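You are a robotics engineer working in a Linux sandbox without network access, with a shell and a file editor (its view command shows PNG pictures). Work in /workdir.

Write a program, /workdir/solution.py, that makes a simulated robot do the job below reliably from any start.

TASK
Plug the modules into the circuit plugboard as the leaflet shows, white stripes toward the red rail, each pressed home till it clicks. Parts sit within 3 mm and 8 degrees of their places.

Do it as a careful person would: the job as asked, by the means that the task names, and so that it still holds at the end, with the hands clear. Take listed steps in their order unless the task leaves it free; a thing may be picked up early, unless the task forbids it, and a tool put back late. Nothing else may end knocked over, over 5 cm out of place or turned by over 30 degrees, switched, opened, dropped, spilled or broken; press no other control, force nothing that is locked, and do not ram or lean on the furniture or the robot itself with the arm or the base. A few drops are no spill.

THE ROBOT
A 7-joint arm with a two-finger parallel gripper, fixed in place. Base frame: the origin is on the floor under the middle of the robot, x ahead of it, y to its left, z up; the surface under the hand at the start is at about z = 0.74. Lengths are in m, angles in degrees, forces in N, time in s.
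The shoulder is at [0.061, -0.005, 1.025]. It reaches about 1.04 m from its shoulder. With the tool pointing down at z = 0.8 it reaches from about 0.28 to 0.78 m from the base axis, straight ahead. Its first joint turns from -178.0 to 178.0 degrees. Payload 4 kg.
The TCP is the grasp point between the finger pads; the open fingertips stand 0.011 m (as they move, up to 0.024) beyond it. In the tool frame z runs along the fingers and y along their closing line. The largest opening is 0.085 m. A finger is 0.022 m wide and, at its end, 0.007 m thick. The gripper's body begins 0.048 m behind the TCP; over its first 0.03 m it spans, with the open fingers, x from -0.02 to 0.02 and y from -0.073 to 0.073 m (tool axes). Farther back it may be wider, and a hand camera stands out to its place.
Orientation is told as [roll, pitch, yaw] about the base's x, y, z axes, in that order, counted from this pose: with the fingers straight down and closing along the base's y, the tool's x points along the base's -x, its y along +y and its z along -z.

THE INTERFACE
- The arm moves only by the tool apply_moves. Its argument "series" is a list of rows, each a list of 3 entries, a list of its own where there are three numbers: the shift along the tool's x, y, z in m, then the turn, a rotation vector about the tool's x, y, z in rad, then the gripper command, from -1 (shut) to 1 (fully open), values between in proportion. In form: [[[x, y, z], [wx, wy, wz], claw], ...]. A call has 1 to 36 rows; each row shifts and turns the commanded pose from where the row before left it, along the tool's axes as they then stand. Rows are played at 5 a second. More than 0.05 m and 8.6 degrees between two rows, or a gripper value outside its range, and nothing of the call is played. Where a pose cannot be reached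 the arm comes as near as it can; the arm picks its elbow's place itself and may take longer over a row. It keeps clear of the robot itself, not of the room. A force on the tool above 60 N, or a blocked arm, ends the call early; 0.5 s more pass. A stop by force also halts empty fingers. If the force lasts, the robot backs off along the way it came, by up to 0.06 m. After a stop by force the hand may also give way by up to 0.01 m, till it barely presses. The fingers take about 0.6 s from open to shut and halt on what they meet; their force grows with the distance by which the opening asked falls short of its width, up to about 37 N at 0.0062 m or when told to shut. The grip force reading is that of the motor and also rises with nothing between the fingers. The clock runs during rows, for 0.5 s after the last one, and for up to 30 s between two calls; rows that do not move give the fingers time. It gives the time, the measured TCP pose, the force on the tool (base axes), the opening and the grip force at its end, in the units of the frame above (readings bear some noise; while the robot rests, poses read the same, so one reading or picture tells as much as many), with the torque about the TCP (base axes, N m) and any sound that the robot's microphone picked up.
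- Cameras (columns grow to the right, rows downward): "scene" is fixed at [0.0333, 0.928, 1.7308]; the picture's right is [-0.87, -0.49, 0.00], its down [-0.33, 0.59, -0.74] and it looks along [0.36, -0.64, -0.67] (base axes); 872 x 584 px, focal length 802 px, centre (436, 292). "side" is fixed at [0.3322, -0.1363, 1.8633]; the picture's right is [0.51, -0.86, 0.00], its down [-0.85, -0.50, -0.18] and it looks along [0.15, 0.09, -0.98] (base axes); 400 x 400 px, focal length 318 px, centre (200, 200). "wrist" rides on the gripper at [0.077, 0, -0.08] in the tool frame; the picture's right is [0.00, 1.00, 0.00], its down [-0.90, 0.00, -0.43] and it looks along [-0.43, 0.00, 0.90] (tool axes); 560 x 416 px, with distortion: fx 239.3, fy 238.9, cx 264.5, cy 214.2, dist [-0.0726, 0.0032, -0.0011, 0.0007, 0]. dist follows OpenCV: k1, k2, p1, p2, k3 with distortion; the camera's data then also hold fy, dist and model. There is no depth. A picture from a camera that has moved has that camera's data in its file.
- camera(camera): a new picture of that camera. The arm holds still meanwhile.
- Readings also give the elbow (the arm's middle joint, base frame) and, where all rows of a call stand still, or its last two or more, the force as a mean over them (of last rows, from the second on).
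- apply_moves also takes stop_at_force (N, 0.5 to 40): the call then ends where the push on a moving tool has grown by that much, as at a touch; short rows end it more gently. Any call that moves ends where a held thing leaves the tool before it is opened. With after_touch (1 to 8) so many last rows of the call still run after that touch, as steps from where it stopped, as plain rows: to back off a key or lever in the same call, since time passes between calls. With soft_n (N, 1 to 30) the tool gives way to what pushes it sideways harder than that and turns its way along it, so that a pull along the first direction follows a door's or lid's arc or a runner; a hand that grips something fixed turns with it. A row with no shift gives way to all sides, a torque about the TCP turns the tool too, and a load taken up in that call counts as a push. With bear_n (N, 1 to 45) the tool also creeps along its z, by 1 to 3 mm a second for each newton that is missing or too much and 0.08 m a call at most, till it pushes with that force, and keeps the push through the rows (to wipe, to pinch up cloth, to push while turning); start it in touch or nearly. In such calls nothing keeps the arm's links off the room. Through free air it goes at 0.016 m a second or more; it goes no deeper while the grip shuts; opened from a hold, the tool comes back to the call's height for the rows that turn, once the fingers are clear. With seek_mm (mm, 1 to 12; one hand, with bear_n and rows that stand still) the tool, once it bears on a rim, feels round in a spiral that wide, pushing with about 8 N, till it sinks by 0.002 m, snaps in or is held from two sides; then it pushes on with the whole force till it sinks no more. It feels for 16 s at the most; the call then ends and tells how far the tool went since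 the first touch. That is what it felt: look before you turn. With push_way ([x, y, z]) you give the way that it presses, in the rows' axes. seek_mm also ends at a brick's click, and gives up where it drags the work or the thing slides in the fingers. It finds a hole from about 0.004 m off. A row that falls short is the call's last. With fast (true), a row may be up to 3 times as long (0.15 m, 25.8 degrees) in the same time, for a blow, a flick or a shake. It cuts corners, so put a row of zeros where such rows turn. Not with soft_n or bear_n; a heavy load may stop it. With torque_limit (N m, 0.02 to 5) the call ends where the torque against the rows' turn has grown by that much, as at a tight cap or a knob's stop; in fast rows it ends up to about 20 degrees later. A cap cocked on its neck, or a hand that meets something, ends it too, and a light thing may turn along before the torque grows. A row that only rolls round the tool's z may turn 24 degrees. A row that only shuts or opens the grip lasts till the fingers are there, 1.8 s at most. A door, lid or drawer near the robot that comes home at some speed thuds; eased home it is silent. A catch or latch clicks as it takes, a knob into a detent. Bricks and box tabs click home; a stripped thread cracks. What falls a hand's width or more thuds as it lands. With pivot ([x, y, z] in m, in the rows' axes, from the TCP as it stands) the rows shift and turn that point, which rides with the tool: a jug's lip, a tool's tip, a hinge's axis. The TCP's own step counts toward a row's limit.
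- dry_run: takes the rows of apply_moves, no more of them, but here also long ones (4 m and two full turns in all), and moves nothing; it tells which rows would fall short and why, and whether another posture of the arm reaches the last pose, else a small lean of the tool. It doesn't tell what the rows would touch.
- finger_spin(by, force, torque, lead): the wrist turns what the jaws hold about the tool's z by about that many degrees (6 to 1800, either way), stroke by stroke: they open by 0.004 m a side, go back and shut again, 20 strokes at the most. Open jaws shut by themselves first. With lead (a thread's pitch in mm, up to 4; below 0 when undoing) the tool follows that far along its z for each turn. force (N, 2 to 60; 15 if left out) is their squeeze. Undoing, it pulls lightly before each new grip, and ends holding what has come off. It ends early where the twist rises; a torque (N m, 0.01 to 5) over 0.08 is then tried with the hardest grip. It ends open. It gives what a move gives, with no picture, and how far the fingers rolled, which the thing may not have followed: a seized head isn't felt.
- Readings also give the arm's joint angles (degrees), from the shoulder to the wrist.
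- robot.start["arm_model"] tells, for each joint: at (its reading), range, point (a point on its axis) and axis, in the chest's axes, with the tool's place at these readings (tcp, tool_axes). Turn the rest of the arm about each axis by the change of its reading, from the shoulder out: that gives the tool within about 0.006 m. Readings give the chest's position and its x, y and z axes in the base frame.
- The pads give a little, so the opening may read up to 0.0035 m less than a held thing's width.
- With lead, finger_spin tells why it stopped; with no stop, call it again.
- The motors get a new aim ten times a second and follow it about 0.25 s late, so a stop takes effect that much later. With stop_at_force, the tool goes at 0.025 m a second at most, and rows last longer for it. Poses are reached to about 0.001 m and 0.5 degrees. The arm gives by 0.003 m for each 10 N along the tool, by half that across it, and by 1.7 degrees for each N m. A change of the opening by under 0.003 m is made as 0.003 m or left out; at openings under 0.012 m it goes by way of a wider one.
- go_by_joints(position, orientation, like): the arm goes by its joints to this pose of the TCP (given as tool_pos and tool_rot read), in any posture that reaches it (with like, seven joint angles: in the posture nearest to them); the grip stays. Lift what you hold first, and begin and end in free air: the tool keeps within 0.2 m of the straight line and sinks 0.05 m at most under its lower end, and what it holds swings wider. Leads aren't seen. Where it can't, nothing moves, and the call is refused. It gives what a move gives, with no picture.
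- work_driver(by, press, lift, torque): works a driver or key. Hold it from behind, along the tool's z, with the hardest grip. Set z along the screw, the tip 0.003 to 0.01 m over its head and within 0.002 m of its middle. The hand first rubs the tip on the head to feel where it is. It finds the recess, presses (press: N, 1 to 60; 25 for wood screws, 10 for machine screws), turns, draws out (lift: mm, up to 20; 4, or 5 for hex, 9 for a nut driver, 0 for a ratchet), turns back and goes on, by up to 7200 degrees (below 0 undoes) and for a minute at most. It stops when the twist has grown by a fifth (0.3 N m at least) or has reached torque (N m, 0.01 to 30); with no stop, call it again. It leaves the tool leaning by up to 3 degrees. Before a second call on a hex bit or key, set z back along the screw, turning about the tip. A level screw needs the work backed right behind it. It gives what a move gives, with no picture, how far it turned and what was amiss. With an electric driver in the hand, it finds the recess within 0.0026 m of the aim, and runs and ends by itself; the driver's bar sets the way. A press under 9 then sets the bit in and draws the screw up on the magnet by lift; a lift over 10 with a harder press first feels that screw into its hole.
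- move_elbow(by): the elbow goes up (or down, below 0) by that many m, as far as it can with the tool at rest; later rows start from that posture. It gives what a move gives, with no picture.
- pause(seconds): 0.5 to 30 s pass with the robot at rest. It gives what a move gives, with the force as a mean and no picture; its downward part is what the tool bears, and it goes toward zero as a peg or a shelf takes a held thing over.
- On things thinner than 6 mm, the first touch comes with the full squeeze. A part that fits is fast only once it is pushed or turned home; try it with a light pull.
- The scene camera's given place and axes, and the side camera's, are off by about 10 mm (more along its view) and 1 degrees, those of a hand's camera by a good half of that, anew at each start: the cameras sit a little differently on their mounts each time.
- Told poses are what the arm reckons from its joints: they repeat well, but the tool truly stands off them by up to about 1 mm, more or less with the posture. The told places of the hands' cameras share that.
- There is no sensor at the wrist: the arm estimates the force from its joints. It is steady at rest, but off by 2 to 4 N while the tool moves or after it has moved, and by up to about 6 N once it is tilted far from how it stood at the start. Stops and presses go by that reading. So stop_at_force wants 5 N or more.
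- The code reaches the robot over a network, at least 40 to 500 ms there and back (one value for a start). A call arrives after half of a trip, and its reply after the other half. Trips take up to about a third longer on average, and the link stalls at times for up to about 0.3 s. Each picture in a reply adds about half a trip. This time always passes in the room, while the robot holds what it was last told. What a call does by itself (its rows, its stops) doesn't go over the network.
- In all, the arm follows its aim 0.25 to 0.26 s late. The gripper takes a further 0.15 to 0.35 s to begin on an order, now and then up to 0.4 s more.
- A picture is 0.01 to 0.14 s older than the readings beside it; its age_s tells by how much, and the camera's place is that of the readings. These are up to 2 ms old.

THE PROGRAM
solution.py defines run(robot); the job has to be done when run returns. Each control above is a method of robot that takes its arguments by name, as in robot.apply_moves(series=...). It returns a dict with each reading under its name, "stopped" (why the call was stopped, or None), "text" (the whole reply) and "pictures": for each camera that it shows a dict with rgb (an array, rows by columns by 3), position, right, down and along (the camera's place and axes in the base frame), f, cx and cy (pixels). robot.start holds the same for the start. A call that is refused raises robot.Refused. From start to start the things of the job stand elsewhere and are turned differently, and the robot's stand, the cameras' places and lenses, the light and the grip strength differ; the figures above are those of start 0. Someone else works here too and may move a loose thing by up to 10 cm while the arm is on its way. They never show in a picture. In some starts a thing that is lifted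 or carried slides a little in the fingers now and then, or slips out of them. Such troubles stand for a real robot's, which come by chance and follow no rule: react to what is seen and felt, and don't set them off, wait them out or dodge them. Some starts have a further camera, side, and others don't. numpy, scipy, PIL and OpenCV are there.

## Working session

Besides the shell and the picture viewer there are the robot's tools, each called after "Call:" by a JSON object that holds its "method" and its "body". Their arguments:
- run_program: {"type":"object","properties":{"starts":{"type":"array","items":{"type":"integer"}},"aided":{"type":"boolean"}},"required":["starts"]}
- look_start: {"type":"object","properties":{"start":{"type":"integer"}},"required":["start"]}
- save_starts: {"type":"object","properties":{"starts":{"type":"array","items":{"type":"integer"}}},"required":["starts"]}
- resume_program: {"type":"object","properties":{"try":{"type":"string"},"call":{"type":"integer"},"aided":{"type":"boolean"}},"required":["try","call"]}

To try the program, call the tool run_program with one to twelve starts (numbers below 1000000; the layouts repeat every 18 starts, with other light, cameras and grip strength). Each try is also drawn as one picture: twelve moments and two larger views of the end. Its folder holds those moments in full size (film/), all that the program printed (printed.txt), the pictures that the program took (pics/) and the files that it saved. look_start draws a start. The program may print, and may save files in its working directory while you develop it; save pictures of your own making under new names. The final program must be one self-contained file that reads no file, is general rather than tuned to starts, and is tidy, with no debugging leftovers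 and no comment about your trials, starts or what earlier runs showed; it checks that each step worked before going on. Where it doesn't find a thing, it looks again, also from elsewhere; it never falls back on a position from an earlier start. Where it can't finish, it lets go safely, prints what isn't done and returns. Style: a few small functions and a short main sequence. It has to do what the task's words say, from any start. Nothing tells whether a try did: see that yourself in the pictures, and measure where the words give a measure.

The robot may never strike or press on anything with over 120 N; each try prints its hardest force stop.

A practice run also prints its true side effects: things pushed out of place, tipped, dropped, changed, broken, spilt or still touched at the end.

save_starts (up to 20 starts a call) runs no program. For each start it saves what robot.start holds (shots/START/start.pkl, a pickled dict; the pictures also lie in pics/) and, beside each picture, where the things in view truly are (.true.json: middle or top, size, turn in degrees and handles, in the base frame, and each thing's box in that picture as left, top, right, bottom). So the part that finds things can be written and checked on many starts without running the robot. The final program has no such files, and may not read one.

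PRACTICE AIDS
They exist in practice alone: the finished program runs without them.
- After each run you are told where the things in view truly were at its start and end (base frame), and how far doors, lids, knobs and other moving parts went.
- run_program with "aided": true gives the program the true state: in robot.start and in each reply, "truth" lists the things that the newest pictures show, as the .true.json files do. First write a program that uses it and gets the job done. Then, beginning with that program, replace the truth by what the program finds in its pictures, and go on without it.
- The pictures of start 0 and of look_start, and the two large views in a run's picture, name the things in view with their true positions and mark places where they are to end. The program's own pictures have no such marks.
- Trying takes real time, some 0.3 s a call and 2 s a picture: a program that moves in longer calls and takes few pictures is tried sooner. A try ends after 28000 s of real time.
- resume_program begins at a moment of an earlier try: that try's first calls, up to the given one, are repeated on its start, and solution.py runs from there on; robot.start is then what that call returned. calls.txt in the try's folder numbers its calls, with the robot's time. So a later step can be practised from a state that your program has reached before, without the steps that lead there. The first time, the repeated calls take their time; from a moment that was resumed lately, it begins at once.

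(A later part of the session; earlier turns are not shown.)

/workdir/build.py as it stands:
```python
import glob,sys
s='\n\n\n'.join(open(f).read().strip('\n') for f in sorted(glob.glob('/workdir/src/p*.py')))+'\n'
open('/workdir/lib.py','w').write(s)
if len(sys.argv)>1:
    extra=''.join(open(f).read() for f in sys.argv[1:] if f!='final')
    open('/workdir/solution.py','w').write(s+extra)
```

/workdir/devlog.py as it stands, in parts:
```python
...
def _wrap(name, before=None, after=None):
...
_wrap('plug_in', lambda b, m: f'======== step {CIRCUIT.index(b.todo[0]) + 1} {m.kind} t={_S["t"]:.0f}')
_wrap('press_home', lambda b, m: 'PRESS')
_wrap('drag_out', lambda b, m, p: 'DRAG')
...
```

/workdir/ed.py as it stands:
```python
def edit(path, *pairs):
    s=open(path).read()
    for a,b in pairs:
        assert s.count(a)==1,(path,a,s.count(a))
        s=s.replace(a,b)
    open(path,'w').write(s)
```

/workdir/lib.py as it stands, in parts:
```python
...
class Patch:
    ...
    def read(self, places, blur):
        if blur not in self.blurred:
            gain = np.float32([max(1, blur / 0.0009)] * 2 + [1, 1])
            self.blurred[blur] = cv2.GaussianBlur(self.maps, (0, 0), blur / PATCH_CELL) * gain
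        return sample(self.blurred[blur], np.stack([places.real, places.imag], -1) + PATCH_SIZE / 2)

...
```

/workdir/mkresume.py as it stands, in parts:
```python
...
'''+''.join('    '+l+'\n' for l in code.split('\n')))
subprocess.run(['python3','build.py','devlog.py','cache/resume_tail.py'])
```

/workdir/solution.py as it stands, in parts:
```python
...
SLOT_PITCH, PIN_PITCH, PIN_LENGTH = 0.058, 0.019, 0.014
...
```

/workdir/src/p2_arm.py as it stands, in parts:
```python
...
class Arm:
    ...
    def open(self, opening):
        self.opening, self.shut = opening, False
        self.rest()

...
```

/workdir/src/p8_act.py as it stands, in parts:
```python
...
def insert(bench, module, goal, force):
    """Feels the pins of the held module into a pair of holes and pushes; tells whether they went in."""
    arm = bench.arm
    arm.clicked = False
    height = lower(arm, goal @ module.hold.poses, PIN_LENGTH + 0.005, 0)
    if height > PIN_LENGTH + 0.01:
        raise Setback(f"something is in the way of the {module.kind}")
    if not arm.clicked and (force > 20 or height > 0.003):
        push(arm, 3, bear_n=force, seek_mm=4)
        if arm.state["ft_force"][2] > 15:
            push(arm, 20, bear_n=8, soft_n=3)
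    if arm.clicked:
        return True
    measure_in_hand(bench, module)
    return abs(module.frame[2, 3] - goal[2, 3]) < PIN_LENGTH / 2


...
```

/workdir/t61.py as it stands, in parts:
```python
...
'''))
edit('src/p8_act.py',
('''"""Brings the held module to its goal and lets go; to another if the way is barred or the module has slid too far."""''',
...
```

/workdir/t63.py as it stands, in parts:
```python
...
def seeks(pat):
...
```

```bash
cd /workdir && python3 - <<'E'
from t63 import *
S=seeks('runs/02[567]*/log.txt')+seeks('runs/032*/log.txt')
for lo,hi in ((-5,5),(5,6),(6,7),(7,8),(8,9),(9,10),(10,11),(11,12),(12,13),(13,14),(14,30)):
    v=[s for s in S if lo<=s['h']<hi]
    print(lo,hi,len(v),'snap',sum(s['snap'] for s in v),'timeout',sum(s['why']=='-' for s in v),'timeouts after',[round(s['after'],1) for s in v if s['why']=='-' and s['after'] is not None])
print()
for s in sorted(S,key=lambda s:s['h']):
    if s['why']=='-' and s['h']<12: print(s['run'][4:],s['kind'],s['lean'],'h %.1f'%s['h'],s['d'].round(1),s['moved'],'after %.1f'%s['after'])
E
```

```text
-5 5 10 snap 0 timeout 10 timeouts after [np.float64(0.7), np.float64(1.5), np.float64(1.9), np.float64(-6.9), np.float64(-4.2), np.float64(-2.6), np.float64(3.9), np.float64(2.2), np.float64(0.2), np.float64(3.6)]
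5 6 6 snap 3 timeout 3 timeouts after [np.float64(2.3), np.float64(4.5), np.float64(2.2)]
6 7 13 snap 8 timeout 3 timeouts after [np.float64(3.0), np.float64(2.9), np.float64(3.1)]
7 8 26 snap 16 timeout 3 timeouts after [np.float64(6.8), np.float64(3.8), np.float64(2.9)]
8 9 43 snap 34 timeout 4 timeouts after [np.float64(7.4), np.float64(3.4), np.float64(1.8), np.float64(4.1)]
9 10 127 snap 115 timeout 2 timeouts after [np.float64(7.8), np.float64(3.7)]
10 11 140 snap 127 timeout 7 timeouts after [np.float64(8.6), np.float64(9.1), np.float64(4.4), np.float64(11.2), np.float64(-5.0), np.float64(4.2), np.float64(7.4)]
11 12 77 snap 65 timeout 5 timeouts after [np.float64(7.5), np.float64(3.6), np.float64(11.7), np.float64(11.1), np.float64(5.8)]
12 13 123 snap 104 timeout 8 timeouts after [np.float64(12.1), np.float64(13.2), np.float64(12.5), np.float64(15.1), np.float64(12.4), np.float64(11.8), np.float64(12.5), np.float64(7.5)]
13 14 79 snap 68 timeout 1 timeouts after [np.float64(9.6)]
14 30 63 snap 49 timeout 8 timeouts after [np.float64(9.1), np.float64(15.3), np.float64(15.4), np.float64(14.5), np.float64(13.2), np.float64(18.9), np.float64(14.9), np.float64(9.2)]

start143 5 link 50 h -1.6 [-0.7 -5.4 -3.8] [-0.2  0.6] after -4.2
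start2002 5 link 0 h 0.2 [ 0.3  0.5 -6.2] [-0.2  0.2] after -2.6
start120 3 red lamp 10 h 3.0 [-1.5 -0.5 -2.4] [-1. -1.] after 0.7
start128 5 link 60 h 3.6 [-0.3 -1.5 -2.8] [0. 0.] after 1.9
start143 5 link 50 h 4.0 [ 0.3 -0.9 -6. ] [0. 0.] after -6.9
start120 4 blue resistor 0 h 4.1 [ 0.1 -1.7 -2.6] [-0.2 -1.8] after 1.5
start16180 5 link 0 h 4.1 [-1.1 -2.2 -4.2] [-0.9 -1.5] after 0.2
start6006 14 diode 10 h 4.3 [-1.2  0.6 -1.4] [0. 0.] after 2.2
start31415 9 green lamp 40 h 4.8 [-1.6  0.3 -1.4] [-1.5  0.2] after 3.6
start3003 8 diode 40 h 4.8 [ 1.1  7.8 -1.9] [0. 0.] after 3.9
start122 2 fuse 0 h 5.5 [-2.2  0.5 -1.4] [-2.1  0.5] after 4.5
start115 5 link 60 h 5.6 [-0.9 -2.9 -2.8] [0. 0.] after 2.3
start133 11 link 60 h 5.8 [-1.4 -1.4 -3.9] [0. 0.] after 2.2
start69314 5 link 0 h 6.0 [-2.  -1.1 -3.1] [-1.7 -0. ] after 3.1
start122 8 diode 0 h 6.4 [-1.7  0.1 -3.2] [-2.2  0.5] after 3.0
start16180 14 diode 50 h 6.8 [-1.8 -0.4 -2.5] [0. 0.] after 2.9
start108 3 red lamp 50 h 7.3 [-0.9 -0.2 -0.4] [-0.2  0.3] after 6.8
start122 6 yellow lamp 0 h 7.5 [-0.6 -0.2 -3.6] [-0.4  0.5] after 3.8
start140 10 beige resistor 50 h 7.7 [-1.1 -0.3 -3.4] [-0.5  0.1] after 2.9
start16180 2 fuse 60 h 8.1 [ 1.5  4.5 -3. ] [0. 0.] after 4.1
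start122 1 link 0 h 8.2 [-1.  -1.9 -4.9] [-0.9 -0.8] after 3.4
start114 11 link 60 h 8.3 [-1.  -0.5 -1.7] [0. 0.] after 7.4
start10010 11 link 0 h 8.9 [-3.9 -1.5 -6.8] [0. 0.] after 1.8
start119 13 blue resistor 0 h 9.4 [-1.3 -4.5 -5.5] [0. 0.] after 3.7
start114 6 yellow lamp 0 h 9.7 [-3.7 -0.8 -1.5] [-0.7 -0.2] after 7.8
start210 5 link 0 h 10.0 [-2.2 -3.  -1.8] [-1.  -0.8] after 7.4
start14142 9 green lamp 0 h 10.2 [-0.4 -1.8 -5.7] [-0.6 -0.1] after 4.2
start114 7 beige resistor 60 h 10.6 [-1.1 -0.8 -2. ] [0. 0.] after 8.6
start118 6 yellow lamp 0 h 10.8 [-0.2  0.  -5.5] [0.1 0.4] after 4.4
start3003 9 green lamp 40 h 10.9 [-1.4 -0.3  0. ] [0. 0.] after 11.2
start8008 2 fuse 60 h 10.9 [-2.3  2.4 -3.3] [ 0.9 -0. ] after -5.0
start115 9 green lamp 40 h 11.0 [-0.3 -0.4 -2.2] [-0.2  0.1] after 9.1
start301 12 orange lamp 0 h 11.1 [-0.6 -0.4 -5.1] [1.9 0.2] after 5.8
start1001 14 diode 0 h 11.3 [-1.1 -0.9 -8.2] [0. 0.] after 3.6
start3003 9 green lamp 40 h 11.4 [-0.7  0.  -0.1] [0. 0.] after 11.1
start108 3 red lamp 50 h 11.6 [ 3.3  8.1 -0.2] [-0.1  0.2] after 7.5
start3003 9 green lamp 40 h 11.9 [-1.1  0.1  0.1] [0. 0.] after 11.7
```

```bash
cd /workdir && cp -r src src_bak7 && python3 - <<'E'
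from ed import edit
edit('src/p8_act.py',
('''    """Feels the pins of the held module into a pair of holes and pushes; tells whether they went in."""
''','''    """Feels the pins of the held module into a pair of holes and pushes; tells whether they went in.

    Pins that are well in at once need no feeling round, which would only drag the board along.
    """
'''),
("    if not arm.clicked and (force > 20 or height > 0.003):\n","    if not arm.clicked and height > 0.45 * PIN_LENGTH:\n"))
edit('devlog.py',("_wrap('press_home',","_wrap('lower', None, lambda r, *a: f'height {r * 1000:.1f}')\n_wrap('press_home',"))
E
python3 build.py devlog.py && python3 -m py_compile solution.py && grep -n -A20 "^def insert" solution.py
```

```text
1456:def insert(bench, module, goal, force):
1457-    """Feels the pins of the held module into a pair of holes and pushes; tells whether they went in.
1458-
1459-    Pins that are well in at once need no feeling round, which would only drag the board along.
1460-    """
1461-    arm = bench.arm
1462-    arm.clicked = False
1463-    height = lower(arm, goal @ module.hold.poses, PIN_LENGTH + 0.005, 0)
1464-    if height > PIN_LENGTH + 0.01:
1465-        raise Setback(f"something is in the way of the {module.kind}")
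1466-    if not arm.clicked and height > 0.45 * PIN_LENGTH:
1467-        push(arm, 3, bear_n=force, seek_mm=4)
1468-        if arm.state["ft_force"][2] > 15:
1469-            push(arm, 20, bear_n=8, soft_n=3)
1470-    if arm.clicked:
1471-        return True
1472-    measure_in_hand(bench, module)
1473-    return abs(module.frame[2, 3] - goal[2, 3]) < PIN_LENGTH / 2
1474-
1475-
1476-def put(bench, module, goal):
```

Call:
{"method": "run_program", "body": {"starts": [540014,540012,540015,540016,122]}}

```text
start 540014: the program ran to its end; ended at 1348 s after 868 calls; force stops 1, the hardest at 60 N; side effects: none; picture: runs/035_start540014/film.png
truly, at the start (base frame, m): circuit plugboard middle [0.606, -0.006, 0.755], turned -10.0 degrees; fuse module middle [0.595, 0.275, 0.766], turned -90.0 degrees; link module middle [0.577, -0.19, 0.764], turned 18.0 degrees; link module middle [0.665, -0.235, 0.765], turned -90.0 degrees; blue resistor module middle [0.525, 0.34, 0.766], turned -90.0 degrees; red lamp module middle [0.571, 0.226, 0.768], turned 170.0 degrees; diode module middle [0.408, 0.44, 0.751], turned 81.0 degrees; beige resistor module middle [0.396, -0.368, 0.751], turned -114.0 degrees; yellow lamp module middle [0.525, 0.275, 0.769], turned -90.0 degrees; link module middle [0.595, -0.235, 0.765], turned -90.0 degrees; beige resistor module middle [0.684, 0.525, 0.758], turned -43.0 degrees; green lamp module middle [0.675, -0.45, 0.752], turned -123.0 degrees; diode module middle [0.525, -0.365, 0.766], turned -90.0 degrees; blue resistor module middle [0.525, -0.3, 0.766], turned -90.0 degrees; orange lamp module middle [0.595, 0.34, 0.769], turned -90.0 degrees; right module tray middle [0.615, -0.3, 0.75],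 turned -90.0 degrees
truly, at the end (base frame, m): circuit plugboard middle [0.605, -0.007, 0.755], turned -9.0 degrees; fuse module middle [0.5, 0.069, 0.775], turned 171.0 degrees; link module middle [0.672, 0.041, 0.774], turned 171.0 degrees; link module middle [0.49, 0.011, 0.774], turned 171.0 degrees; blue resistor module middle [0.548, 0.002, 0.775], turned 171.0 degrees; red lamp module middle [0.538, -0.055, 0.778], turned -9.0 degrees; diode module middle [0.729, 0.031, 0.775], turned -9.0 degrees; beige resistor module middle [0.605, -0.007, 0.775], turned 171.0 degrees; yellow lamp module middle [0.595, -0.065, 0.778], turned -9.0 degrees; link module middle [0.557, 0.06, 0.774], turned 171.0 degrees; beige resistor module middle [0.662, -0.017, 0.775], turned -9.0 degrees; green lamp module middle [0.653, -0.074, 0.778], turned -9.0 degrees; diode module middle [0.614, 0.05, 0.775], turned -9.0 degrees; blue resistor module middle [0.719, -0.026, 0.775], turned 171.0 degrees; orange lamp module middle [0.71, -0.084, 0.778], turned -9.0 degrees; right module tray middle [0.615, -0.3, 0.75], turned -90.0 degrees
Step 13: the move ended early: stopped in row 10: the held thing left the tool.
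Step 14: the diode isn't under the fingers.
Step 14: the move ended early: stopped in row 21: the held thing left the tool.
All modules are plugged in and sit home.

start 540012: the program ran to its end; ended at 1174 s after 766 calls; force stops 1, the hardest at 60 N; side effects: none; picture: runs/035_start540012/film.png
truly, at the start (base frame, m): circuit plugboard middle [0.596, 0.186, 0.755], turned -176.0 degrees; fuse module middle [0.595, 0.425, 0.766], turned -90.0 degrees; link module middle [0.743, -0.04, 0.757], turned 84.0 degrees; link module middle [0.56, -0.032, 0.756], turned 93.0 degrees; blue resistor module middle [0.433, 0.597, 0.751], turned 158.0 degrees; red lamp module middle [0.665, 0.425, 0.769], turned -90.0 degrees; diode module middle [0.525, 0.555, 0.766], turned -90.0 degrees; beige resistor module middle [0.51, -0.268, 0.756], turned 120.0 degrees; yellow lamp module middle [0.504, 0.597, 0.767], turned -92.0 degrees; link module middle [0.595, -0.085, 0.765], turned -90.0 degrees; beige resistor module middle [0.61, 0.692, 0.758], turned 14.0 degrees; green lamp module middle [0.626, -0.33, 0.751], turned 90.0 degrees; diode module middle [0.525, -0.215, 0.766], turned -90.0 degrees; blue resistor module middle [0.525, -0.15, 0.766], turned -90.0 degrees; orange lamp module middle [0.582, 0.378, 0.767], turned 80.0 degrees
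truly, at the end (base frame, m): circuit plugboard middle [0.595, 0.186, 0.755], turned -176.0 degrees; fuse module middle [0.716, 0.138, 0.775], turned 4.0 degrees; link module middle [0.658, 0.133, 0.774], turned -176.0 degrees; link module middle [0.542, 0.124, 0.775], turned 4.0 degrees; blue resistor module middle [0.48, 0.178, 0.775], turned 4.0 degrees; red lamp module middle [0.649, 0.249, 0.778], turned -176.0 degrees; diode module middle [0.6, 0.129, 0.775], turned -176.0 degrees; beige resistor module middle [0.595, 0.186, 0.775], turned 4.0 degrees; yellow lamp module middle [0.591, 0.244, 0.778], turned -176.0 degrees; link module middle [0.711, 0.195, 0.774], turned -176.0 degrees; beige resistor module middle [0.538, 0.182, 0.775], turned -176.0 degrees; green lamp module middle [0.533, 0.24, 0.778], turned -176.0 degrees; diode module middle [0.484, 0.12, 0.775], turned -176.0 degrees; blue resistor module middle [0.653, 0.191, 0.775], turned 4.0 degrees; orange lamp module middle [0.475, 0.236, 0.778], turned -176.0 degrees; right module tray middle [0.615, -0.149, 0.75], turned -90.0 degrees
Step 6: the yellow lamp isn't where it was.
Step 10: the move ended early: it fell short.
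All modules are plugged in and sit home.

start 540015: the program ran to its end; ended at 1077 s after 626 calls; force stops 0; side effects: none; picture: runs/035_start540015/film.png
truly, at the start (base frame, m): circuit plugboard middle [0.66, 0.063, 0.755], turned -89.0 degrees; fuse module middle [0.595, 0.325, 0.766], turned -90.0 degrees; link module middle [0.595, -0.25, 0.765], turned -90.0 degrees; link module middle [0.665, -0.185, 0.765], turned -90.0 degrees; blue resistor module middle [0.525, 0.39, 0.766], turned -90.0 degrees; red lamp module middle [0.672, 0.5, 0.768], turned -164.0 degrees; diode module middle [0.385, 0.533, 0.758], turned 75.0 degrees; beige resistor module middle [0.45, -0.111, 0.751], turned 15.0 degrees; yellow lamp module middle [0.525, 0.325, 0.769], turned -90.0 degrees; link module middle [0.595, -0.185, 0.765], turned -90.0 degrees; beige resistor module middle [0.543, 0.567, 0.751], turned 147.0 degrees; green lamp module middle [0.571, -0.118, 0.762], turned -90.0 degrees; diode module middle [0.466, -0.345, 0.762], turned 179.0 degrees; blue resistor module middle [0.525, -0.25, 0.766], turned -90.0 degrees; orange lamp module middle [0.557, 0.253, 0.762], turned -104.0 degrees; left module tray middle [0.615, 0.39, 0.75], turned -90.0 degrees
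truly, at the end (base frame, m): circuit plugboard middle [0.659, 0.062, 0.755], turned -89.0 degrees; fuse module middle [0.714, 0.18, 0.775], turned 91.0 degrees; link module middle [0.716, 0.122, 0.774], turned -89.0 degrees; link module middle [0.718, 0.006, 0.774], turned -89.0 degrees; blue resistor module middle [0.658, 0.12, 0.775], turned 91.0 degrees; red lamp module middle [0.6, 0.119, 0.778], turned -89.0 degrees; diode module middle [0.719, -0.052, 0.775], turned -89.0 degrees; beige resistor module middle [0.66, 0.004, 0.775], turned -89.0 degrees; yellow lamp module middle [0.601, 0.061, 0.778], turned -89.0 degrees; link module middle [0.656, 0.178, 0.774], turned -89.0 degrees; beige resistor module middle [0.659, 0.062, 0.775], turned -89.0 degrees; green lamp module middle [0.602, 0.003, 0.779], turned -89.0 degrees; diode module middle [0.717, 0.064, 0.775], turned -89.0 degrees; blue resistor module middle [0.661, -0.054, 0.775], turned -89.0 degrees; orange lamp module middle [0.604, -0.055, 0.778], turned -89.0 degrees; left module tray middle [0.615, 0.39, 0.75], turned -90.0 degrees
truly, parts that move: black player clock key slides from 0 (shut) to 3 (open) mm: -0 at the start, -0 to -0 on the way, -0 at the end
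Step 7: the beige resistor isn't under the fingers.
All modules are plugged in and sit home.

start 540016: the program ran to its end; ended at 1098 s after 690 calls; force stops 0; side effects: none; picture: runs/035_start540016/film.png
truly, at the start (base frame, m): circuit plugboard middle [0.615, -0.011, 0.755], turned -90.0 degrees; fuse module middle [0.781, 0.183, 0.758], turned 174.0 degrees; link module middle [0.634, -0.468, 0.761], turned -90.0 degrees; link module middle [0.665, -0.285, 0.765], turned -90.0 degrees; blue resistor module middle [0.525, 0.29, 0.766], turned -90.0 degrees; red lamp module middle [0.665, 0.225, 0.769], turned -90.0 degrees; diode module middle [0.379, 0.405, 0.758], turned 76.0 degrees; beige resistor module middle [0.525, -0.285, 0.766], turned 90.0 degrees; yellow lamp module middle [0.525, 0.225, 0.769], turned -90.0 degrees; link module middle [0.595, -0.285, 0.765], turned -90.0 degrees; beige resistor module middle [0.685, 0.45, 0.751], turned 159.0 degrees; green lamp module middle [0.566, -0.236, 0.767], turned 82.0 degrees; diode module middle [0.525, -0.415, 0.766], turned -90.0 degrees; blue resistor module middle [0.525, -0.35, 0.766], turned -90.0 degrees; orange lamp module middle [0.606, 0.405, 0.759], turned 90.0 degrees; right module tray middle [0.615, -0.35, 0.75], turned -90.0 degrees
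truly, at the end (base frame, m): circuit plugboard middle [0.613, -0.01, 0.755], turned -91.0 degrees; fuse module middle [0.673, 0.105, 0.775], turned 89.0 degrees; link module middle [0.671, -0.069, 0.774], turned 89.0 degrees; link module middle [0.615, 0.106, 0.774], turned -91.0 degrees; blue resistor module middle [0.614, 0.048, 0.775], turned -91.0 degrees; red lamp module middle [0.556, 0.048, 0.778], turned -91.0 degrees; diode module middle [0.67, -0.127, 0.775], turned -91.0 degrees; beige resistor module middle [0.614, -0.01, 0.775], turned -91.0 degrees; yellow lamp module middle [0.556, -0.01, 0.778], turned -91.0 degrees; link module middle [0.672, 0.047, 0.774], turned -91.0 degrees; beige resistor module middle [0.613, -0.068, 0.775], turned -91.0 degrees; green lamp module middle [0.555, -0.068, 0.778], turned -91.0 degrees; diode module middle [0.672, -0.011, 0.775], turned -91.0 degrees; blue resistor module middle [0.612, -0.126, 0.775], turned 89.0 degrees; orange lamp module middle [0.554, -0.126, 0.778], turned -91.0 degrees; left module tray middle [0.615, 0.29, 0.75], turned -90.0 degrees
All modules are plugged in and sit home.

start 122: the program ran to its end; ended at 994 s after 680 calls; force stops 0; side effects: none; picture: runs/035_start122/film.png
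truly, at the start (base frame, m): circuit plugboard middle [0.606, -0.006, 0.755], turned -10.0 degrees; fuse module middle [0.595, 0.275, 0.766], turned -90.0 degrees; link module middle [0.577, -0.19, 0.764], turned 18.0 degrees; link module middle [0.665, -0.235, 0.765], turned -90.0 degrees; blue resistor module middle [0.525, 0.34, 0.766], turned -90.0 degrees; red lamp module middle [0.571, 0.226, 0.768], turned 170.0 degrees; diode module middle [0.408, 0.44, 0.751], turned 81.0 degrees; beige resistor module middle [0.396, -0.368, 0.751], turned -114.0 degrees; yellow lamp module middle [0.525, 0.275, 0.769], turned -90.0 degrees; link module middle [0.595, -0.235, 0.765], turned -90.0 degrees; beige resistor module middle [0.684, 0.525, 0.758], turned -43.0 degrees; green lamp module middle [0.675, -0.45, 0.752], turned -123.0 degrees; diode module middle [0.525, -0.365, 0.766], turned -90.0 degrees; blue resistor module middle [0.525, -0.3, 0.766], turned -90.0 degrees; orange lamp module middle [0.595, 0.34, 0.769], turned -90.0 degrees; left module tray middle [0.615, 0.34, 0.75], turned -90.0 degrees
truly, at the end (base frame, m): circuit plugboard middle [0.6, -0.009, 0.755], turned -9.0 degrees; fuse module middle [0.495, 0.067, 0.775], turned -9.0 degrees; link module middle [0.667, 0.039, 0.774], turned 171.0 degrees; link module middle [0.486, 0.009, 0.774], turned 171.0 degrees; blue resistor module middle [0.543, 0.0, 0.775], turned 171.0 degrees; red lamp module middle [0.534, -0.057, 0.778], turned -9.0 degrees; diode module middle [0.724, 0.03, 0.775], turned -9.0 degrees; beige resistor module middle [0.6, -0.009, 0.775], turned -9.0 degrees; yellow lamp module middle [0.591, -0.066, 0.778], turned -9.0 degrees; link module middle [0.552, 0.058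, 0.774], turned -9.0 degrees; beige resistor module middle [0.658, -0.018, 0.775], turned -9.0 degrees; green lamp module middle [0.648, -0.075, 0.778], turned -9.0 degrees; diode module middle [0.61, 0.048, 0.775], turned -9.0 degrees; blue resistor module middle [0.715, -0.028, 0.775], turned -9.0 degrees; orange lamp module middle [0.705, -0.085, 0.779], turned -9.0 degrees; right module tray middle [0.615, -0.3, 0.75], turned -90.0 degrees
Step 7: the move ended early: stopped in row 16: the held thing left the tool.
All modules are plugged in and sit home.
```

```bash
cd /workdir && python3 - <<'E'
import re,glob
for f in sorted(glob.glob('runs/035*/log.txt')):
    L=open(f).read().split('\n'); out=[]; slot=False
    for i,l in enumerate(L):
        if l.startswith('put '): z=float(re.search(r'goal \[([^\]]*)\]',l)[1].split()[2]); slot=z>0.776
        if l.startswith('lower') and slot:
            h=l.split('height ')[1]; n=L[i+1]
            tag='S' if 'seek' in n and 'snap' in n else 'T' if 'seek' in n and 'stopped' not in n else 'n' if 'seek' in n else 'skip'
            m=next((m for m in L[i+1:i+4] if m.startswith('measure_in_hand')),None)
            if m and tag!='S':
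                v=re.findall(r'\[([^\]]*)\]',m); tag+='(%s;%.1f)'%(','.join(v[1].split()[:2]),(float(v[2].split()[2])-0.78)*1000)
            out.append(h+tag)
    print(f.split('/')[1],' '.join(out))
E
grep -B9 -A5 "fell short" runs/035_start540012/log.txt | cut -c1-210
```

```text
035_start122 9.5S 13.9S 9.7S 6.9T(-2.3,-1.9;3.7) 9.1S 11.4S 6.4S 8.9S 9.7S 7.6T(-2.5,-0.7;4.4) 14.0S 11.1S 8.4S 4.6skip(0.,0.;5.3)
035_start540012 8.5S 12.5S 9.0S 7.4S 8.4S 10.2S 9.3S 13.6S 5.7skip(-0.2,-0.2;5.9) 8.3T(0.2,0.3;5.1) 12.7S 8.9S 10.0n(0.,0.;5.6) 11.6S
035_start540014 4.7skip(-0.,0.5;4.4) 13.1S 9.0T(-0.8,-0.8;7.3) 12.0S 9.6S 12.1S 4.8skip(0.5,0.6;4.5) 8.8S 9.9S 9.7S 13.4S 9.8S 13.2S 13.2S 10.7S
035_start540015 12.4S 10.5S 13.2S 10.4S 9.7S 10.0S 13.5S 9.7S 10.7S 12.6S 10.0S 9.9S 13.5S 6.2skip(0.,0.;4.2)
035_start540016 10.4S 12.9T(0.,0.;10.8) 10.1T(0.,0.;7.5) 6.9T(0.,0.;3.3) 8.0n(0.,0.;2.7) 10.5S 10.1S 11.1S 13.4S 5.7skip(0.4,0.4;5.9) 10.0S 10.9T(-0.8,-0.;8.9) 10.3T(0.,0.1;8.9) 9.9S 9.6S 9.2n(0.,0.;2.6) 13.3S 13.3S 14.3T(0.,0.;14.1) 13.8S
    445 t738 2 {} [0.5338 0.2376 0.8361] F [-0.6, 1.4, -0.1] gap 0.0851 0.0   
measure calls 443-449 pics 110-111 cpu 0.8 green lamp [0.5336 0.2404 0.7883] yaw -175 tilt 0 ev [86, 90] off slot [-0.1  0.6  8.1]
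press_home call 449 PRESS
    452 t745 7 {'stop_at_force': 6} [0.5339 0.2399 0.8207] F [0.3, 0.3, 4.1] gap 0.0131 0.5   
    453 t749 20 {'bear_n': 45, 'soft_n': 3} [0.534  0.2401 0.8144] F [-1.1, -0.2, 44.9] gap 0.0136 2.8  snap 
    454 t754 20 {'bear_n': 2, 'soft_n': 3} [0.533  0.2397 0.8151] F [1.5, 3.3, 1.9] gap 0.0131 0.6   
    457 t757 2 {} [0.5334 0.238  0.8371] F [0.6, 2.5, -1.0] gap 0.0851 0.0   
measure calls 455-461 pics 112-113 cpu 0.8 green lamp [0.5334 0.24   0.7798] yaw -176 tilt 0 ev [91, 99] off slot [-0.3  0.  -0.4]
plug_in call 461 ======== step 10 beige resistor t=759
  SETBACK in measure call 463 pic 113: the move ended early: it fell short []
free_hand call 463 FREE HAND
survey calls 464-494 pics 114-123 cpu 16.9 board [0.596  0.1867 0.7702] -175.7 mount [ 0.0019 -0.0001 -0.0039] boxes 21 holes 13 modules 5/5
plug_in call 494 ======== step 10 beige resistor t=791
measure calls 494-500 pics 124-125 cpu 0.7 beige resistor [0.6115 0.6927 0.7534] yaw 13 tilt 158 ev [80, 83] off slot [ 73.3 510.3 -26.8]
take call 500 w0.038 flaw 0.8 L42 at [0.6007 0.6894 0.7706]
```

```bash
cd /workdir && python3 build.py final && cmp lib.py solution.py && python3 -m py_compile solution.py && diff solution_final_candidate.py solution.py; grep -cE "pickle|truth|_log|harness" solution.py; cp solution.py solution_final_candidate2.py; python3 -c "print(720000%18)"
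```

```text
1457c1457,1460
<     """Feels the pins of the held module into a pair of holes and pushes; tells whether they went in."""
---
>     """Feels the pins of the held module into a pair of holes and pushes; tells whether they went in.
> 
>     Pins that are well in at once need no feeling round, which would only drag the board along.
>     """
1463c1466
<     if not arm.clicked and (force > 20 or height > 0.003):
---
>     if not arm.clicked and height > 0.45 * PIN_LENGTH:
0
0
```

Call:
{"method": "run_program", "body": {"starts": [720000,720001,720002,720003,720004,720005,720006,720007,720008]}}

```text
start 720000: the program ran to its end; ended at 738 s after 533 calls; force stops 0; side effects: none; picture: runs/036_start720000/film.png
truly, at the start (base frame, m): circuit plugboard middle [0.622, -0.017, 0.755], turned -88.0 degrees; fuse module middle [0.595, 0.225, 0.766], turned -90.0 degrees; link module middle [0.595, -0.35, 0.765], turned -90.0 degrees; link module middle [0.568, -0.205, 0.759], turned 172.0 degrees; blue resistor module middle [0.476, 0.393, 0.764], turned 174.0 degrees; red lamp module middle [0.778, 0.239, 0.755], turned 0.0 degrees; diode module middle [0.525, 0.355, 0.766], turned -90.0 degrees; beige resistor module middle [0.514, -0.212, 0.752], turned 85.0 degrees; yellow lamp module middle [0.525, 0.225, 0.769], turned -90.0 degrees; link module middle [0.605, -0.471, 0.756], turned -96.0 degrees; beige resistor module middle [0.668, 0.406, 0.764], turned 112.0 degrees; green lamp module middle [0.595, -0.415, 0.769], turned 90.0 degrees; diode module middle [0.525, -0.415, 0.766], turned -90.0 degrees; blue resistor module middle [0.525, -0.35, 0.766], turned -90.0 degrees; orange lamp module middle [0.631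, 0.483, 0.751], turned 48.0 degrees; right module tray middle [0.615, -0.35, 0.75], turned -90.0 degrees
truly, at the end (base frame, m): circuit plugboard middle [0.622, -0.017, 0.755], turned -88.0 degrees; fuse module middle [0.677, 0.101, 0.775], turned -88.0 degrees; link module middle [0.619, 0.099, 0.774], turned 92.0 degrees; link module middle [0.679, 0.043, 0.775], turned -88.0 degrees; blue resistor module middle [0.626, -0.133, 0.775], turned -88.0 degrees; red lamp module middle [0.563, 0.039, 0.778], turned -88.0 degrees; diode module middle [0.684, -0.131, 0.775], turned -88.0 degrees; beige resistor module middle [0.624, -0.075, 0.775], turned -88.0 degrees; yellow lamp module middle [0.565, -0.019, 0.778], turned -88.0 degrees; link module middle [0.682, -0.073, 0.774], turned -88.0 degrees; beige resistor module middle [0.623, -0.017, 0.775], turned 92.0 degrees; green lamp module middle [0.566, -0.077, 0.778], turned -88.0 degrees; diode module middle [0.68, -0.015, 0.775], turned -88.0 degrees; blue resistor module middle [0.621, 0.041, 0.775], turned 92.0 degrees; orange lamp module middle [0.568, -0.135, 0.778], turned -88.0 degrees; left module tray middle [0.615, 0.29, 0.75], turned -90.0 degrees
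All modules are plugged in and sit home.

start 720001: the program ran to its end; ended at 1166 s after 663 calls; force stops 0; side effects: none; picture: runs/036_start720001/film.png
truly, at the start (base frame, m): circuit plugboard middle [0.615, -0.04, 0.755], turned -91.0 degrees; fuse module middle [0.785, 0.188, 0.758], turned -1.0 degrees; link module middle [0.776, -0.306, 0.76], turned 180.0 degrees; link module middle [0.665, -0.285, 0.765], turned -90.0 degrees; blue resistor module middle [0.497, 0.399, 0.765], turned -10.0 degrees; red lamp module middle [0.665, 0.225, 0.769], turned -90.0 degrees; diode module middle [0.525, 0.355, 0.766], turned -90.0 degrees; beige resistor module middle [0.376, -0.216, 0.751], turned -176.0 degrees; yellow lamp module middle [0.525, 0.225, 0.769], turned -90.0 degrees; link module middle [0.595, -0.285, 0.765], turned -90.0 degrees; beige resistor module middle [0.669, 0.413, 0.762], turned -90.0 degrees; green lamp module middle [0.577, -0.49, 0.752], turned -88.0 degrees; diode module middle [0.525, -0.415, 0.766], turned -90.0 degrees; blue resistor module middle [0.525, -0.35, 0.766], turned -90.0 degrees; orange lamp module middle [0.595, 0.29, 0.769], turned -90.0 degrees
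truly, at the end (base frame, m): circuit plugboard middle [0.614, -0.04, 0.755], turned -91.0 degrees; fuse module middle [0.675, 0.075, 0.775], turned -91.0 degrees; link module middle [0.672, -0.099, 0.774], turned -91.0 degrees; link module middle [0.617, 0.076, 0.774], turned -91.0 degrees; blue resistor module middle [0.612, -0.156, 0.775], turned -91.0 degrees; red lamp module middle [0.558, 0.019, 0.778], turned -91.0 degrees; diode module middle [0.673, -0.041, 0.775], turned -91.0 degrees; beige resistor module middle [0.614, -0.098, 0.775], turned -91.0 degrees; yellow lamp module middle [0.557, -0.039, 0.778], turned -91.0 degrees; link module middle [0.674, 0.017, 0.774], turned -91.0 degrees; beige resistor module middle [0.615, -0.04, 0.775], turned -91.0 degrees; green lamp module middle [0.555, -0.097, 0.778], turned -91.0 degrees; diode module middle [0.67, -0.157, 0.775], turned -91.0 degrees; blue resistor module middle [0.616, 0.018, 0.775], turned 89.0 degrees; orange lamp module middle [0.554, -0.155, 0.778], turned -91.0 degrees; left module tray middle [0.615, 0.29, 0.75], turned -90.0 degrees
All modules are plugged in and sit home.

start 720002: the program ran to its end; ended at 1406 s after 808 calls; force stops 0; side effects: none; picture: runs/036_start720002/film.png
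truly, at the start (base frame, m): circuit plugboard middle [0.683, 0.024, 0.755], turned -95.0 degrees; fuse module middle [0.647, 0.287, 0.766], turned -91.0 degrees; link module middle [0.645, -0.3, 0.765], turned -90.0 degrees; link module middle [0.827, -0.264, 0.752], turned -4.0 degrees; blue resistor module middle [0.579, 0.354, 0.766], turned -91.0 degrees; red lamp module middle [0.635, 0.237, 0.76], turned -92.0 degrees; diode module middle [0.568, 0.47, 0.756], turned 100.0 degrees; beige resistor module middle [0.442, -0.42, 0.751], turned 169.0 degrees; yellow lamp module middle [0.577, 0.289, 0.769], turned -91.0 degrees; link module middle [0.655, -0.15, 0.759], turned 150.0 degrees; beige resistor module middle [0.65, 0.417, 0.766], turned 89.0 degrees; green lamp module middle [0.606, -0.415, 0.767], turned 58.0 degrees; diode module middle [0.575, -0.365, 0.766], turned -90.0 degrees; blue resistor module middle [0.489, -0.359, 0.751], turned 101.0 degrees; orange lamp module middle [0.678, 0.468, 0.76], turned 89.0 degrees; right module tray middle [0.665, -0.3, 0.75], turned -90.0 degrees
truly, at the end (base frame, m): circuit plugboard middle [0.682, 0.024, 0.755], turned -94.0 degrees; fuse module middle [0.748, 0.135, 0.775], turned -94.0 degrees; link module middle [0.691, 0.139, 0.774], turned -94.0 degrees; link module middle [0.744, 0.077, 0.774], turned -94.0 degrees; blue resistor module middle [0.686, 0.082, 0.775], turned -94.0 degrees; red lamp module middle [0.628, 0.086, 0.778], turned -94.0 degrees; diode module middle [0.731, -0.096, 0.775], turned -94.0 degrees; beige resistor module middle [0.677, -0.034, 0.775], turned -94.0 degrees; yellow lamp module middle [0.624, 0.028, 0.778], turned -94.0 degrees; link module middle [0.735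, -0.038, 0.775], turned 86.0 degrees; beige resistor module middle [0.682, 0.024, 0.775], turned 86.0 degrees; green lamp module middle [0.62, -0.03, 0.778], turned -94.0 degrees; diode module middle [0.74, 0.019, 0.775], turned -94.0 degrees; blue resistor module middle [0.673, -0.092, 0.775], turned -94.0 degrees; orange lamp module middle [0.615, -0.087, 0.778], turned -94.0 degrees; left module tray middle [0.664, 0.353, 0.75], turned -93.0 degrees
truly, parts that move: sandwich press switch turns from -7 (shut) to 7 (open) degrees: -7 at the start, -7 to -7 on the way, -7 at the end
Step 3: the red lamp isn't under the fingers.
Step 5: the link isn't under the fingers.
Step 11: the link isn't under the fingers.
All modules are plugged in and sit home.

start 720003: the program ran to its end; ended at 1379 s after 906 calls; force stops 0; side effects: none; picture: runs/036_start720003/film.png
truly, at the start (base frame, m): circuit plugboard middle [0.678, 0.011, 0.755], turned -95.0 degrees; fuse module middle [0.652, 0.26, 0.766], turned -91.0 degrees; link module middle [0.645, -0.3, 0.765], turned -90.0 degrees; link module middle [0.715, -0.235, 0.765], turned -90.0 degrees; blue resistor module middle [0.582, 0.325, 0.766], turned -91.0 degrees; red lamp module middle [0.722, 0.259, 0.769], turned -91.0 degrees; diode module middle [0.551, 0.448, 0.762], turned 89.0 degrees; beige resistor module middle [0.457, -0.17, 0.751], turned 65.0 degrees; yellow lamp module middle [0.582, 0.26, 0.769], turned -91.0 degrees; link module middle [0.843, -0.254, 0.758], turned 180.0 degrees; beige resistor module middle [0.698, 0.491, 0.758], turned -111.0 degrees; green lamp module middle [0.658, -0.419, 0.761], turned 90.0 degrees; diode module middle [0.575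, -0.365, 0.766], turned -90.0 degrees; blue resistor module middle [0.575, -0.3, 0.766], turned -90.0 degrees; orange lamp module middle [0.652, 0.325, 0.769], turned -91.0 degrees
truly, at the end (base frame, m): circuit plugboard middle [0.671, 0.008, 0.755], turned -96.0 degrees; fuse module middle [0.741, 0.117, 0.775], turned -96.0 degrees; link module middle [0.683, 0.123, 0.775], turned -96.0 degrees; link module middle [0.735, 0.06, 0.774], turned -96.0 degrees; blue resistor module middle [0.659, -0.107, 0.775], turned 84.0 degrees; red lamp module middle [0.62, 0.072, 0.778], turned -96.0 degrees; diode module middle [0.717, -0.113, 0.775], turned -96.0 degrees; beige resistor module middle [0.671, 0.008, 0.775], turned -96.0 degrees; yellow lamp module middle [0.614, 0.014, 0.778], turned -96.0 degrees; link module middle [0.723, -0.056, 0.775], turned 84.0 degrees; beige resistor module middle [0.665, -0.05, 0.775], turned -96.0 degrees; green lamp module middle [0.608, -0.044, 0.778], turned -96.0 degrees; diode module middle [0.729, 0.002, 0.775], turned -96.0 degrees; blue resistor module middle [0.677, 0.066, 0.775], turned 84.0 degrees; orange lamp module middle [0.602, -0.102, 0.778], turned -96.0 degrees; left module tray middle [0.672, 0.325, 0.75], turned -91.0 degrees
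Step 5: the move ended early: stopped in row 9: the held thing left the tool.
Step 11: the move ended early: stopped in row 17: the held thing left the tool.
Step 11: the link doesn't find its holes.
Step 11: the link doesn't come free.
All modules are plugged in and sit home.

start 720004: the program ran to its end; ended at 1075 s after 631 calls; force stops 0; side effects: none; picture: runs/036_start720004/film.png
truly, at the start (base frame, m): circuit plugboard middle [0.684, 0.025, 0.755], turned -88.0 degrees; fuse module middle [0.645, 0.275, 0.766], turned -90.0 degrees; link module middle [0.645, -0.3, 0.765], turned -90.0 degrees; link module middle [0.641, -0.158, 0.758], turned -90.0 degrees; blue resistor module middle [0.575, 0.34, 0.766], turned -90.0 degrees; red lamp module middle [0.715, 0.275, 0.769], turned -90.0 degrees; diode module middle [0.597, 0.457, 0.756], turned 100.0 degrees; beige resistor module middle [0.504, -0.164, 0.752], turned 97.0 degrees; yellow lamp module middle [0.575, 0.275, 0.769], turned -90.0 degrees; link module middle [0.645, -0.235, 0.765], turned -90.0 degrees; beige resistor module middle [0.681, 0.456, 0.764], turned -79.0 degrees; green lamp module middle [0.689, -0.416, 0.76], turned -90.0 degrees; diode module middle [0.575, -0.365, 0.766], turned -90.0 degrees; blue resistor module middle [0.575, -0.3, 0.766], turned -90.0 degrees; orange lamp module middle [0.804, 0.301, 0.768], turned 114.0 degrees; right module tray middle [0.665, -0.3, 0.75], turned -90.0 degrees
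truly, at the end (base frame, m): circuit plugboard middle [0.681, 0.023, 0.755], turned -87.0 degrees; fuse module middle [0.734, 0.142, 0.775], turned -87.0 degrees; link module middle [0.737, 0.084, 0.774], turned -87.0 degrees; link module middle [0.743, -0.032, 0.774], turned -87.0 degrees; blue resistor module middle [0.688, -0.093, 0.775], turned -87.0 degrees; red lamp module middle [0.621, 0.078, 0.778], turned -87.0 degrees; diode module middle [0.745, -0.09, 0.775], turned -87.0 degrees; beige resistor module middle [0.685, -0.035, 0.775], turned -87.0 degrees; yellow lamp module middle [0.624, 0.02, 0.778], turned -87.0 degrees; link module middle [0.676, 0.139, 0.774], turned -87.0 degrees; beige resistor module middle [0.682, 0.023, 0.775], turned -87.0 degrees; green lamp module middle [0.627, -0.038, 0.778], turned -87.0 degrees; diode module middle [0.74, 0.026, 0.775], turned -87.0 degrees; blue resistor module middle [0.679, 0.081, 0.775], turned -87.0 degrees; orange lamp module middle [0.63, -0.096, 0.778], turned -87.0 degrees; left module tray middle [0.665, 0.339, 0.75], turned -90.0 degrees
All modules are plugged in and sit home.

start 720005: the program ran to its end; ended at 889 s after 615 calls; force stops 0; side effects: none; picture: runs/036_start720005/film.png
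truly, at the start (base frame, m): circuit plugboard middle [0.615, 0.02, 0.755], turned -90.0 degrees; fuse module middle [0.595, 0.275, 0.766], turned -90.0 degrees; link module middle [0.595, -0.3, 0.765], turned -90.0 degrees; link module middle [0.665, -0.235, 0.765], turned -90.0 degrees; blue resistor module middle [0.525, 0.34, 0.766], turned -90.0 degrees; red lamp module middle [0.665, 0.275, 0.769], turned -90.0 degrees; diode module middle [0.525, 0.405, 0.766], turned -90.0 degrees; beige resistor module middle [0.493, -0.191, 0.757], turned -76.0 degrees; yellow lamp module middle [0.525, 0.275, 0.769], turned -90.0 degrees; link module middle [0.581, -0.162, 0.752], turned 98.0 degrees; beige resistor module middle [0.781, 0.3, 0.758], turned 177.0 degrees; green lamp module middle [0.664, -0.453, 0.751], turned 16.0 degrees; diode module middle [0.525, -0.365, 0.766], turned -90.0 degrees; blue resistor module middle [0.525, -0.3, 0.766], turned -90.0 degrees; orange lamp module middle [0.546, 0.196, 0.757], turned -28.0 degrees; right module tray middle [0.615, -0.3, 0.75], turned -90.0 degrees
truly, at the end (base frame, m): circuit plugboard middle [0.615, 0.02, 0.755], turned -90.0 degrees; fuse module middle [0.673, 0.136, 0.775], turned -90.0 degrees; link module middle [0.673, 0.078, 0.774], turned -90.0 degrees; link module middle [0.615, 0.136, 0.774], turned -90.0 degrees; blue resistor module middle [0.615, 0.078, 0.775], turned -90.0 degrees; red lamp module middle [0.557, 0.078, 0.778], turned -90.0 degrees; diode module middle [0.673, 0.02, 0.775], turned -90.0 degrees; beige resistor module middle [0.615, 0.02, 0.775], turned -90.0 degrees; yellow lamp module middle [0.557, 0.02, 0.778], turned -90.0 degrees; link module middle [0.673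, -0.038, 0.774], turned -90.0 degrees; beige resistor module middle [0.615, -0.038, 0.775], turned 90.0 degrees; green lamp module middle [0.557, -0.038, 0.778], turned -90.0 degrees; diode module middle [0.673, -0.096, 0.775], turned -90.0 degrees; blue resistor module middle [0.615, -0.096, 0.775], turned 90.0 degrees; orange lamp module middle [0.557, -0.096, 0.778], turned -90.0 degrees; left module tray middle [0.615, 0.34, 0.75], turned -90.0 degrees
All modules are plugged in and sit home.

start 720006: the program ran to its end; ended at 1045 s after 621 calls; force stops 1, the hardest at 60 N; side effects: none; picture: runs/036_start720006/film.png
truly, at the start (base frame, m): circuit plugboard middle [0.626, 0.011, 0.755], turned -91.0 degrees; fuse module middle [0.595, 0.275, 0.766], turned -90.0 degrees; link module middle [0.595, -0.3, 0.765], turned -90.0 degrees; link module middle [0.778, -0.225, 0.759], turned -180.0 degrees; blue resistor module middle [0.519, 0.458, 0.756], turned -157.0 degrees; red lamp module middle [0.582, 0.194, 0.752], turned -91.0 degrees; diode module middle [0.403, 0.447, 0.751], turned -156.0 degrees; beige resistor module middle [0.475, -0.133, 0.758], turned 111.0 degrees; yellow lamp module middle [0.525, 0.275, 0.769], turned -90.0 degrees; link module middle [0.595, -0.235, 0.765], turned -90.0 degrees; beige resistor module middle [0.599, 0.463, 0.762], turned -89.0 degrees; green lamp module middle [0.629, -0.411, 0.768], turned 170.0 degrees; diode module middle [0.525, -0.365, 0.766], turned -90.0 degrees; blue resistor module middle [0.525, -0.3, 0.766], turned -90.0 degrees; orange lamp module middle [0.595, 0.34, 0.769], turned -90.0 degrees; right module tray middle [0.615, -0.3, 0.75], turned -90.0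 degrees
truly, at the end (base frame, m): circuit plugboard middle [0.626, 0.011, 0.755], turned -91.0 degrees; fuse module middle [0.687, 0.126, 0.775], turned -91.0 degrees; link module middle [0.686, 0.068, 0.774], turned -91.0 degrees; link module middle [0.683, -0.048, 0.774], turned 89.0 degrees; blue resistor module middle [0.624, -0.105, 0.775], turned -91.0 degrees; red lamp module middle [0.57, 0.07, 0.778], turned -91.0 degrees; diode module middle [0.682, -0.106, 0.775], turned -91.0 degrees; beige resistor module middle [0.625, -0.047, 0.775], turned -91.0 degrees; yellow lamp module middle [0.569, 0.013, 0.778], turned -91.0 degrees; link module middle [0.629, 0.127, 0.774], turned -91.0 degrees; beige resistor module middle [0.626, 0.011, 0.775], turned -91.0 degrees; green lamp module middle [0.567, -0.045, 0.778], turned -91.0 degrees; diode module middle [0.685, 0.01, 0.775], turned -91.0 degrees; blue resistor module middle [0.628, 0.069, 0.775], turned 89.0 degrees; orange lamp module middle [0.566, -0.103, 0.778], turned -91.0 degrees; left module tray middle [0.615, 0.34, 0.75], turned -90.0 degrees
All modules are plugged in and sit home.

start 720007: the program ran to its end; ended at 1037 s after 675 calls; force stops 2, the hardest at 60 N; side effects: none; picture: runs/036_start720007/film.png
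truly, at the start (base frame, m): circuit plugboard middle [0.601, 0.068, 0.755], turned -91.0 degrees; fuse module middle [0.595, 0.325, 0.766], turned -90.0 degrees; link module middle [0.765, -0.185, 0.762], turned -180.0 degrees; link module middle [0.665, -0.185, 0.765], turned -90.0 degrees; blue resistor module middle [0.525, 0.39, 0.766], turned -90.0 degrees; red lamp module middle [0.785, 0.304, 0.757], turned -15.0 degrees; diode module middle [0.471, 0.499, 0.764], turned 160.0 degrees; beige resistor module middle [0.525, -0.185, 0.766], turned 90.0 degrees; yellow lamp module middle [0.525, 0.325, 0.769], turned -90.0 degrees; link module middle [0.552, -0.135, 0.76], turned 90.0 degrees; beige resistor module middle [0.624, 0.503, 0.757], turned 88.0 degrees; green lamp module middle [0.587, -0.417, 0.76], turned -38.0 degrees; diode module middle [0.525, -0.315, 0.766], turned -90.0 degrees; blue resistor module middle [0.525, -0.25, 0.766], turned -90.0 degrees; orange lamp module middle [0.595, 0.39, 0.769], turned -90.0 degrees; left module tray middle [0.615, 0.39, 0.75], turned -90.0 degrees
truly, at the end (base frame, m): circuit plugboard middle [0.601, 0.068, 0.755], turned -91.0 degrees; fuse module middle [0.662, 0.183, 0.775], turned 89.0 degrees; link module middle [0.658, 0.009, 0.774], turned 89.0 degrees; link module middle [0.604, 0.184, 0.774], turned -91.0 degrees; blue resistor module middle [0.603, 0.126, 0.775], turned -91.0 degrees; red lamp module middle [0.545, 0.127, 0.778], turned -91.0 degrees; diode module middle [0.659, 0.067, 0.775], turned -91.0 degrees; beige resistor module middle [0.6, 0.01, 0.775], turned 89.0 degrees; yellow lamp module middle [0.543, 0.069, 0.778], turned -91.0 degrees; link module middle [0.661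, 0.125, 0.774], turned 89.0 degrees; beige resistor module middle [0.601, 0.068, 0.775], turned 89.0 degrees; green lamp module middle [0.542, 0.011, 0.778], turned -91.0 degrees; diode module middle [0.656, -0.049, 0.775], turned -91.0 degrees; blue resistor module middle [0.598, -0.048, 0.775], turned 89.0 degrees; orange lamp module middle [0.54, -0.047, 0.778], turned -91.0 degrees; left module tray middle [0.615, 0.39, 0.75], turned -90.0 degrees
Step 10: no beige resistor is to be seen.
All modules are plugged in and sit home.

start 720008: the program ran to its end; ended at 1254 s after 636 calls; force stops 0; side effects: ci blue41 is still touched; picture: runs/036_start720008/film.png
truly, at the start (base frame, m): circuit plugboard middle [0.647, 0.023, 0.755], turned -87.0 degrees; fuse module middle [0.604, 0.274, 0.766], turned -89.0 degrees; link module middle [0.614, -0.412, 0.757], turned 91.0 degrees; link module middle [0.598, -0.185, 0.76], turned -90.0 degrees; blue resistor module middle [0.533, 0.339, 0.766], turned -89.0 degrees; red lamp module middle [0.674, 0.275, 0.769], turned -89.0 degrees; diode module middle [0.532, 0.404, 0.766], turned -89.0 degrees; beige resistor module middle [0.481, -0.462, 0.759], turned 168.0 degrees; yellow lamp module middle [0.534, 0.274, 0.769], turned -89.0 degrees; link module middle [0.595, -0.235, 0.765], turned -90.0 degrees; beige resistor module middle [0.595, 0.475, 0.76], turned 91.0 degrees; green lamp module middle [0.782, -0.226, 0.756], turned 0.0 degrees; diode module middle [0.525, -0.365, 0.766], turned -90.0 degrees; blue resistor module middle [0.413, -0.371, 0.751], turned -177.0 degrees; orange lamp module middle [0.603, 0.339, 0.769], turned -89.0 degrees; right module tray middle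 [0.615, -0.3, 0.75], turned -90.0 degrees
truly, at the end (base frame, m): circuit plugboard middle [0.627, 0.018, 0.755], turned -85.0 degrees; fuse module middle [0.676, 0.138, 0.775], turned -85.0 degrees; link module middle [0.68, 0.08, 0.774], turned -85.0 degrees; link module middle [0.689, -0.035, 0.774], turned -85.0 degrees; blue resistor module middle [0.622, 0.076, 0.775], turned 95.0 degrees; red lamp module middle [0.564, 0.071, 0.778], turned -85.0 degrees; diode module middle [0.685, 0.022, 0.775], turned -85.0 degrees; beige resistor module middle [0.627, 0.018, 0.775], turned 95.0 degrees; yellow lamp module middle [0.569, 0.013, 0.778], turned -85.0 degrees; link module middle [0.618, 0.133, 0.775], turned -85.0 degrees; beige resistor module middle [0.632, -0.04, 0.775], turned -85.0 degrees; green lamp module middle [0.574, -0.045, 0.778], turned -85.0 degrees; diode module middle [0.525, -0.365, 0.766], turned -90.0 degrees; blue resistor module middle [0.383, -0.263, 1.034], turned 85.0 degrees; orange lamp module middle [0.578, -0.102, 0.778], turned -85.0 degrees; right module tray middle [0.615, -0.3, 0.75], turned -90.0 degrees
truly, parts that move: sandwich press switch turns from -7 (shut) to 7 (open) degrees: -7 at the start, -7 to -7 on the way, -7 at the end
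Step 13: the blue resistor isn't under the fingers.
Step 13: go_by_joints was refused (it found no way there; nothing moved).
Step 13: go_by_joints was refused (it found no way there; nothing moved).
Step 13: go_by_joints was refused (it found no way there; nothing moved).
Step 13: go_by_joints was refused (it found no way there; nothing moved).
Step 13: go_by_joints was refused (it found no way there; nothing moved).
Step 13: go_by_joints was refused (it found no way there; nothing moved).
Step 13: go_by_joints was refused (it found no way there; nothing moved).
Step 13: go_by_joints was refused (it found no way there; nothing moved).
Step 13: go_by_joints was refused (it found no way there; nothing moved).
The hand isn't parked: go_by_joints was refused (it found no way there; nothing moved).
Not done: the blue resistor in column 5, row 2.
Not done: the diode in column 5, row 1.
```

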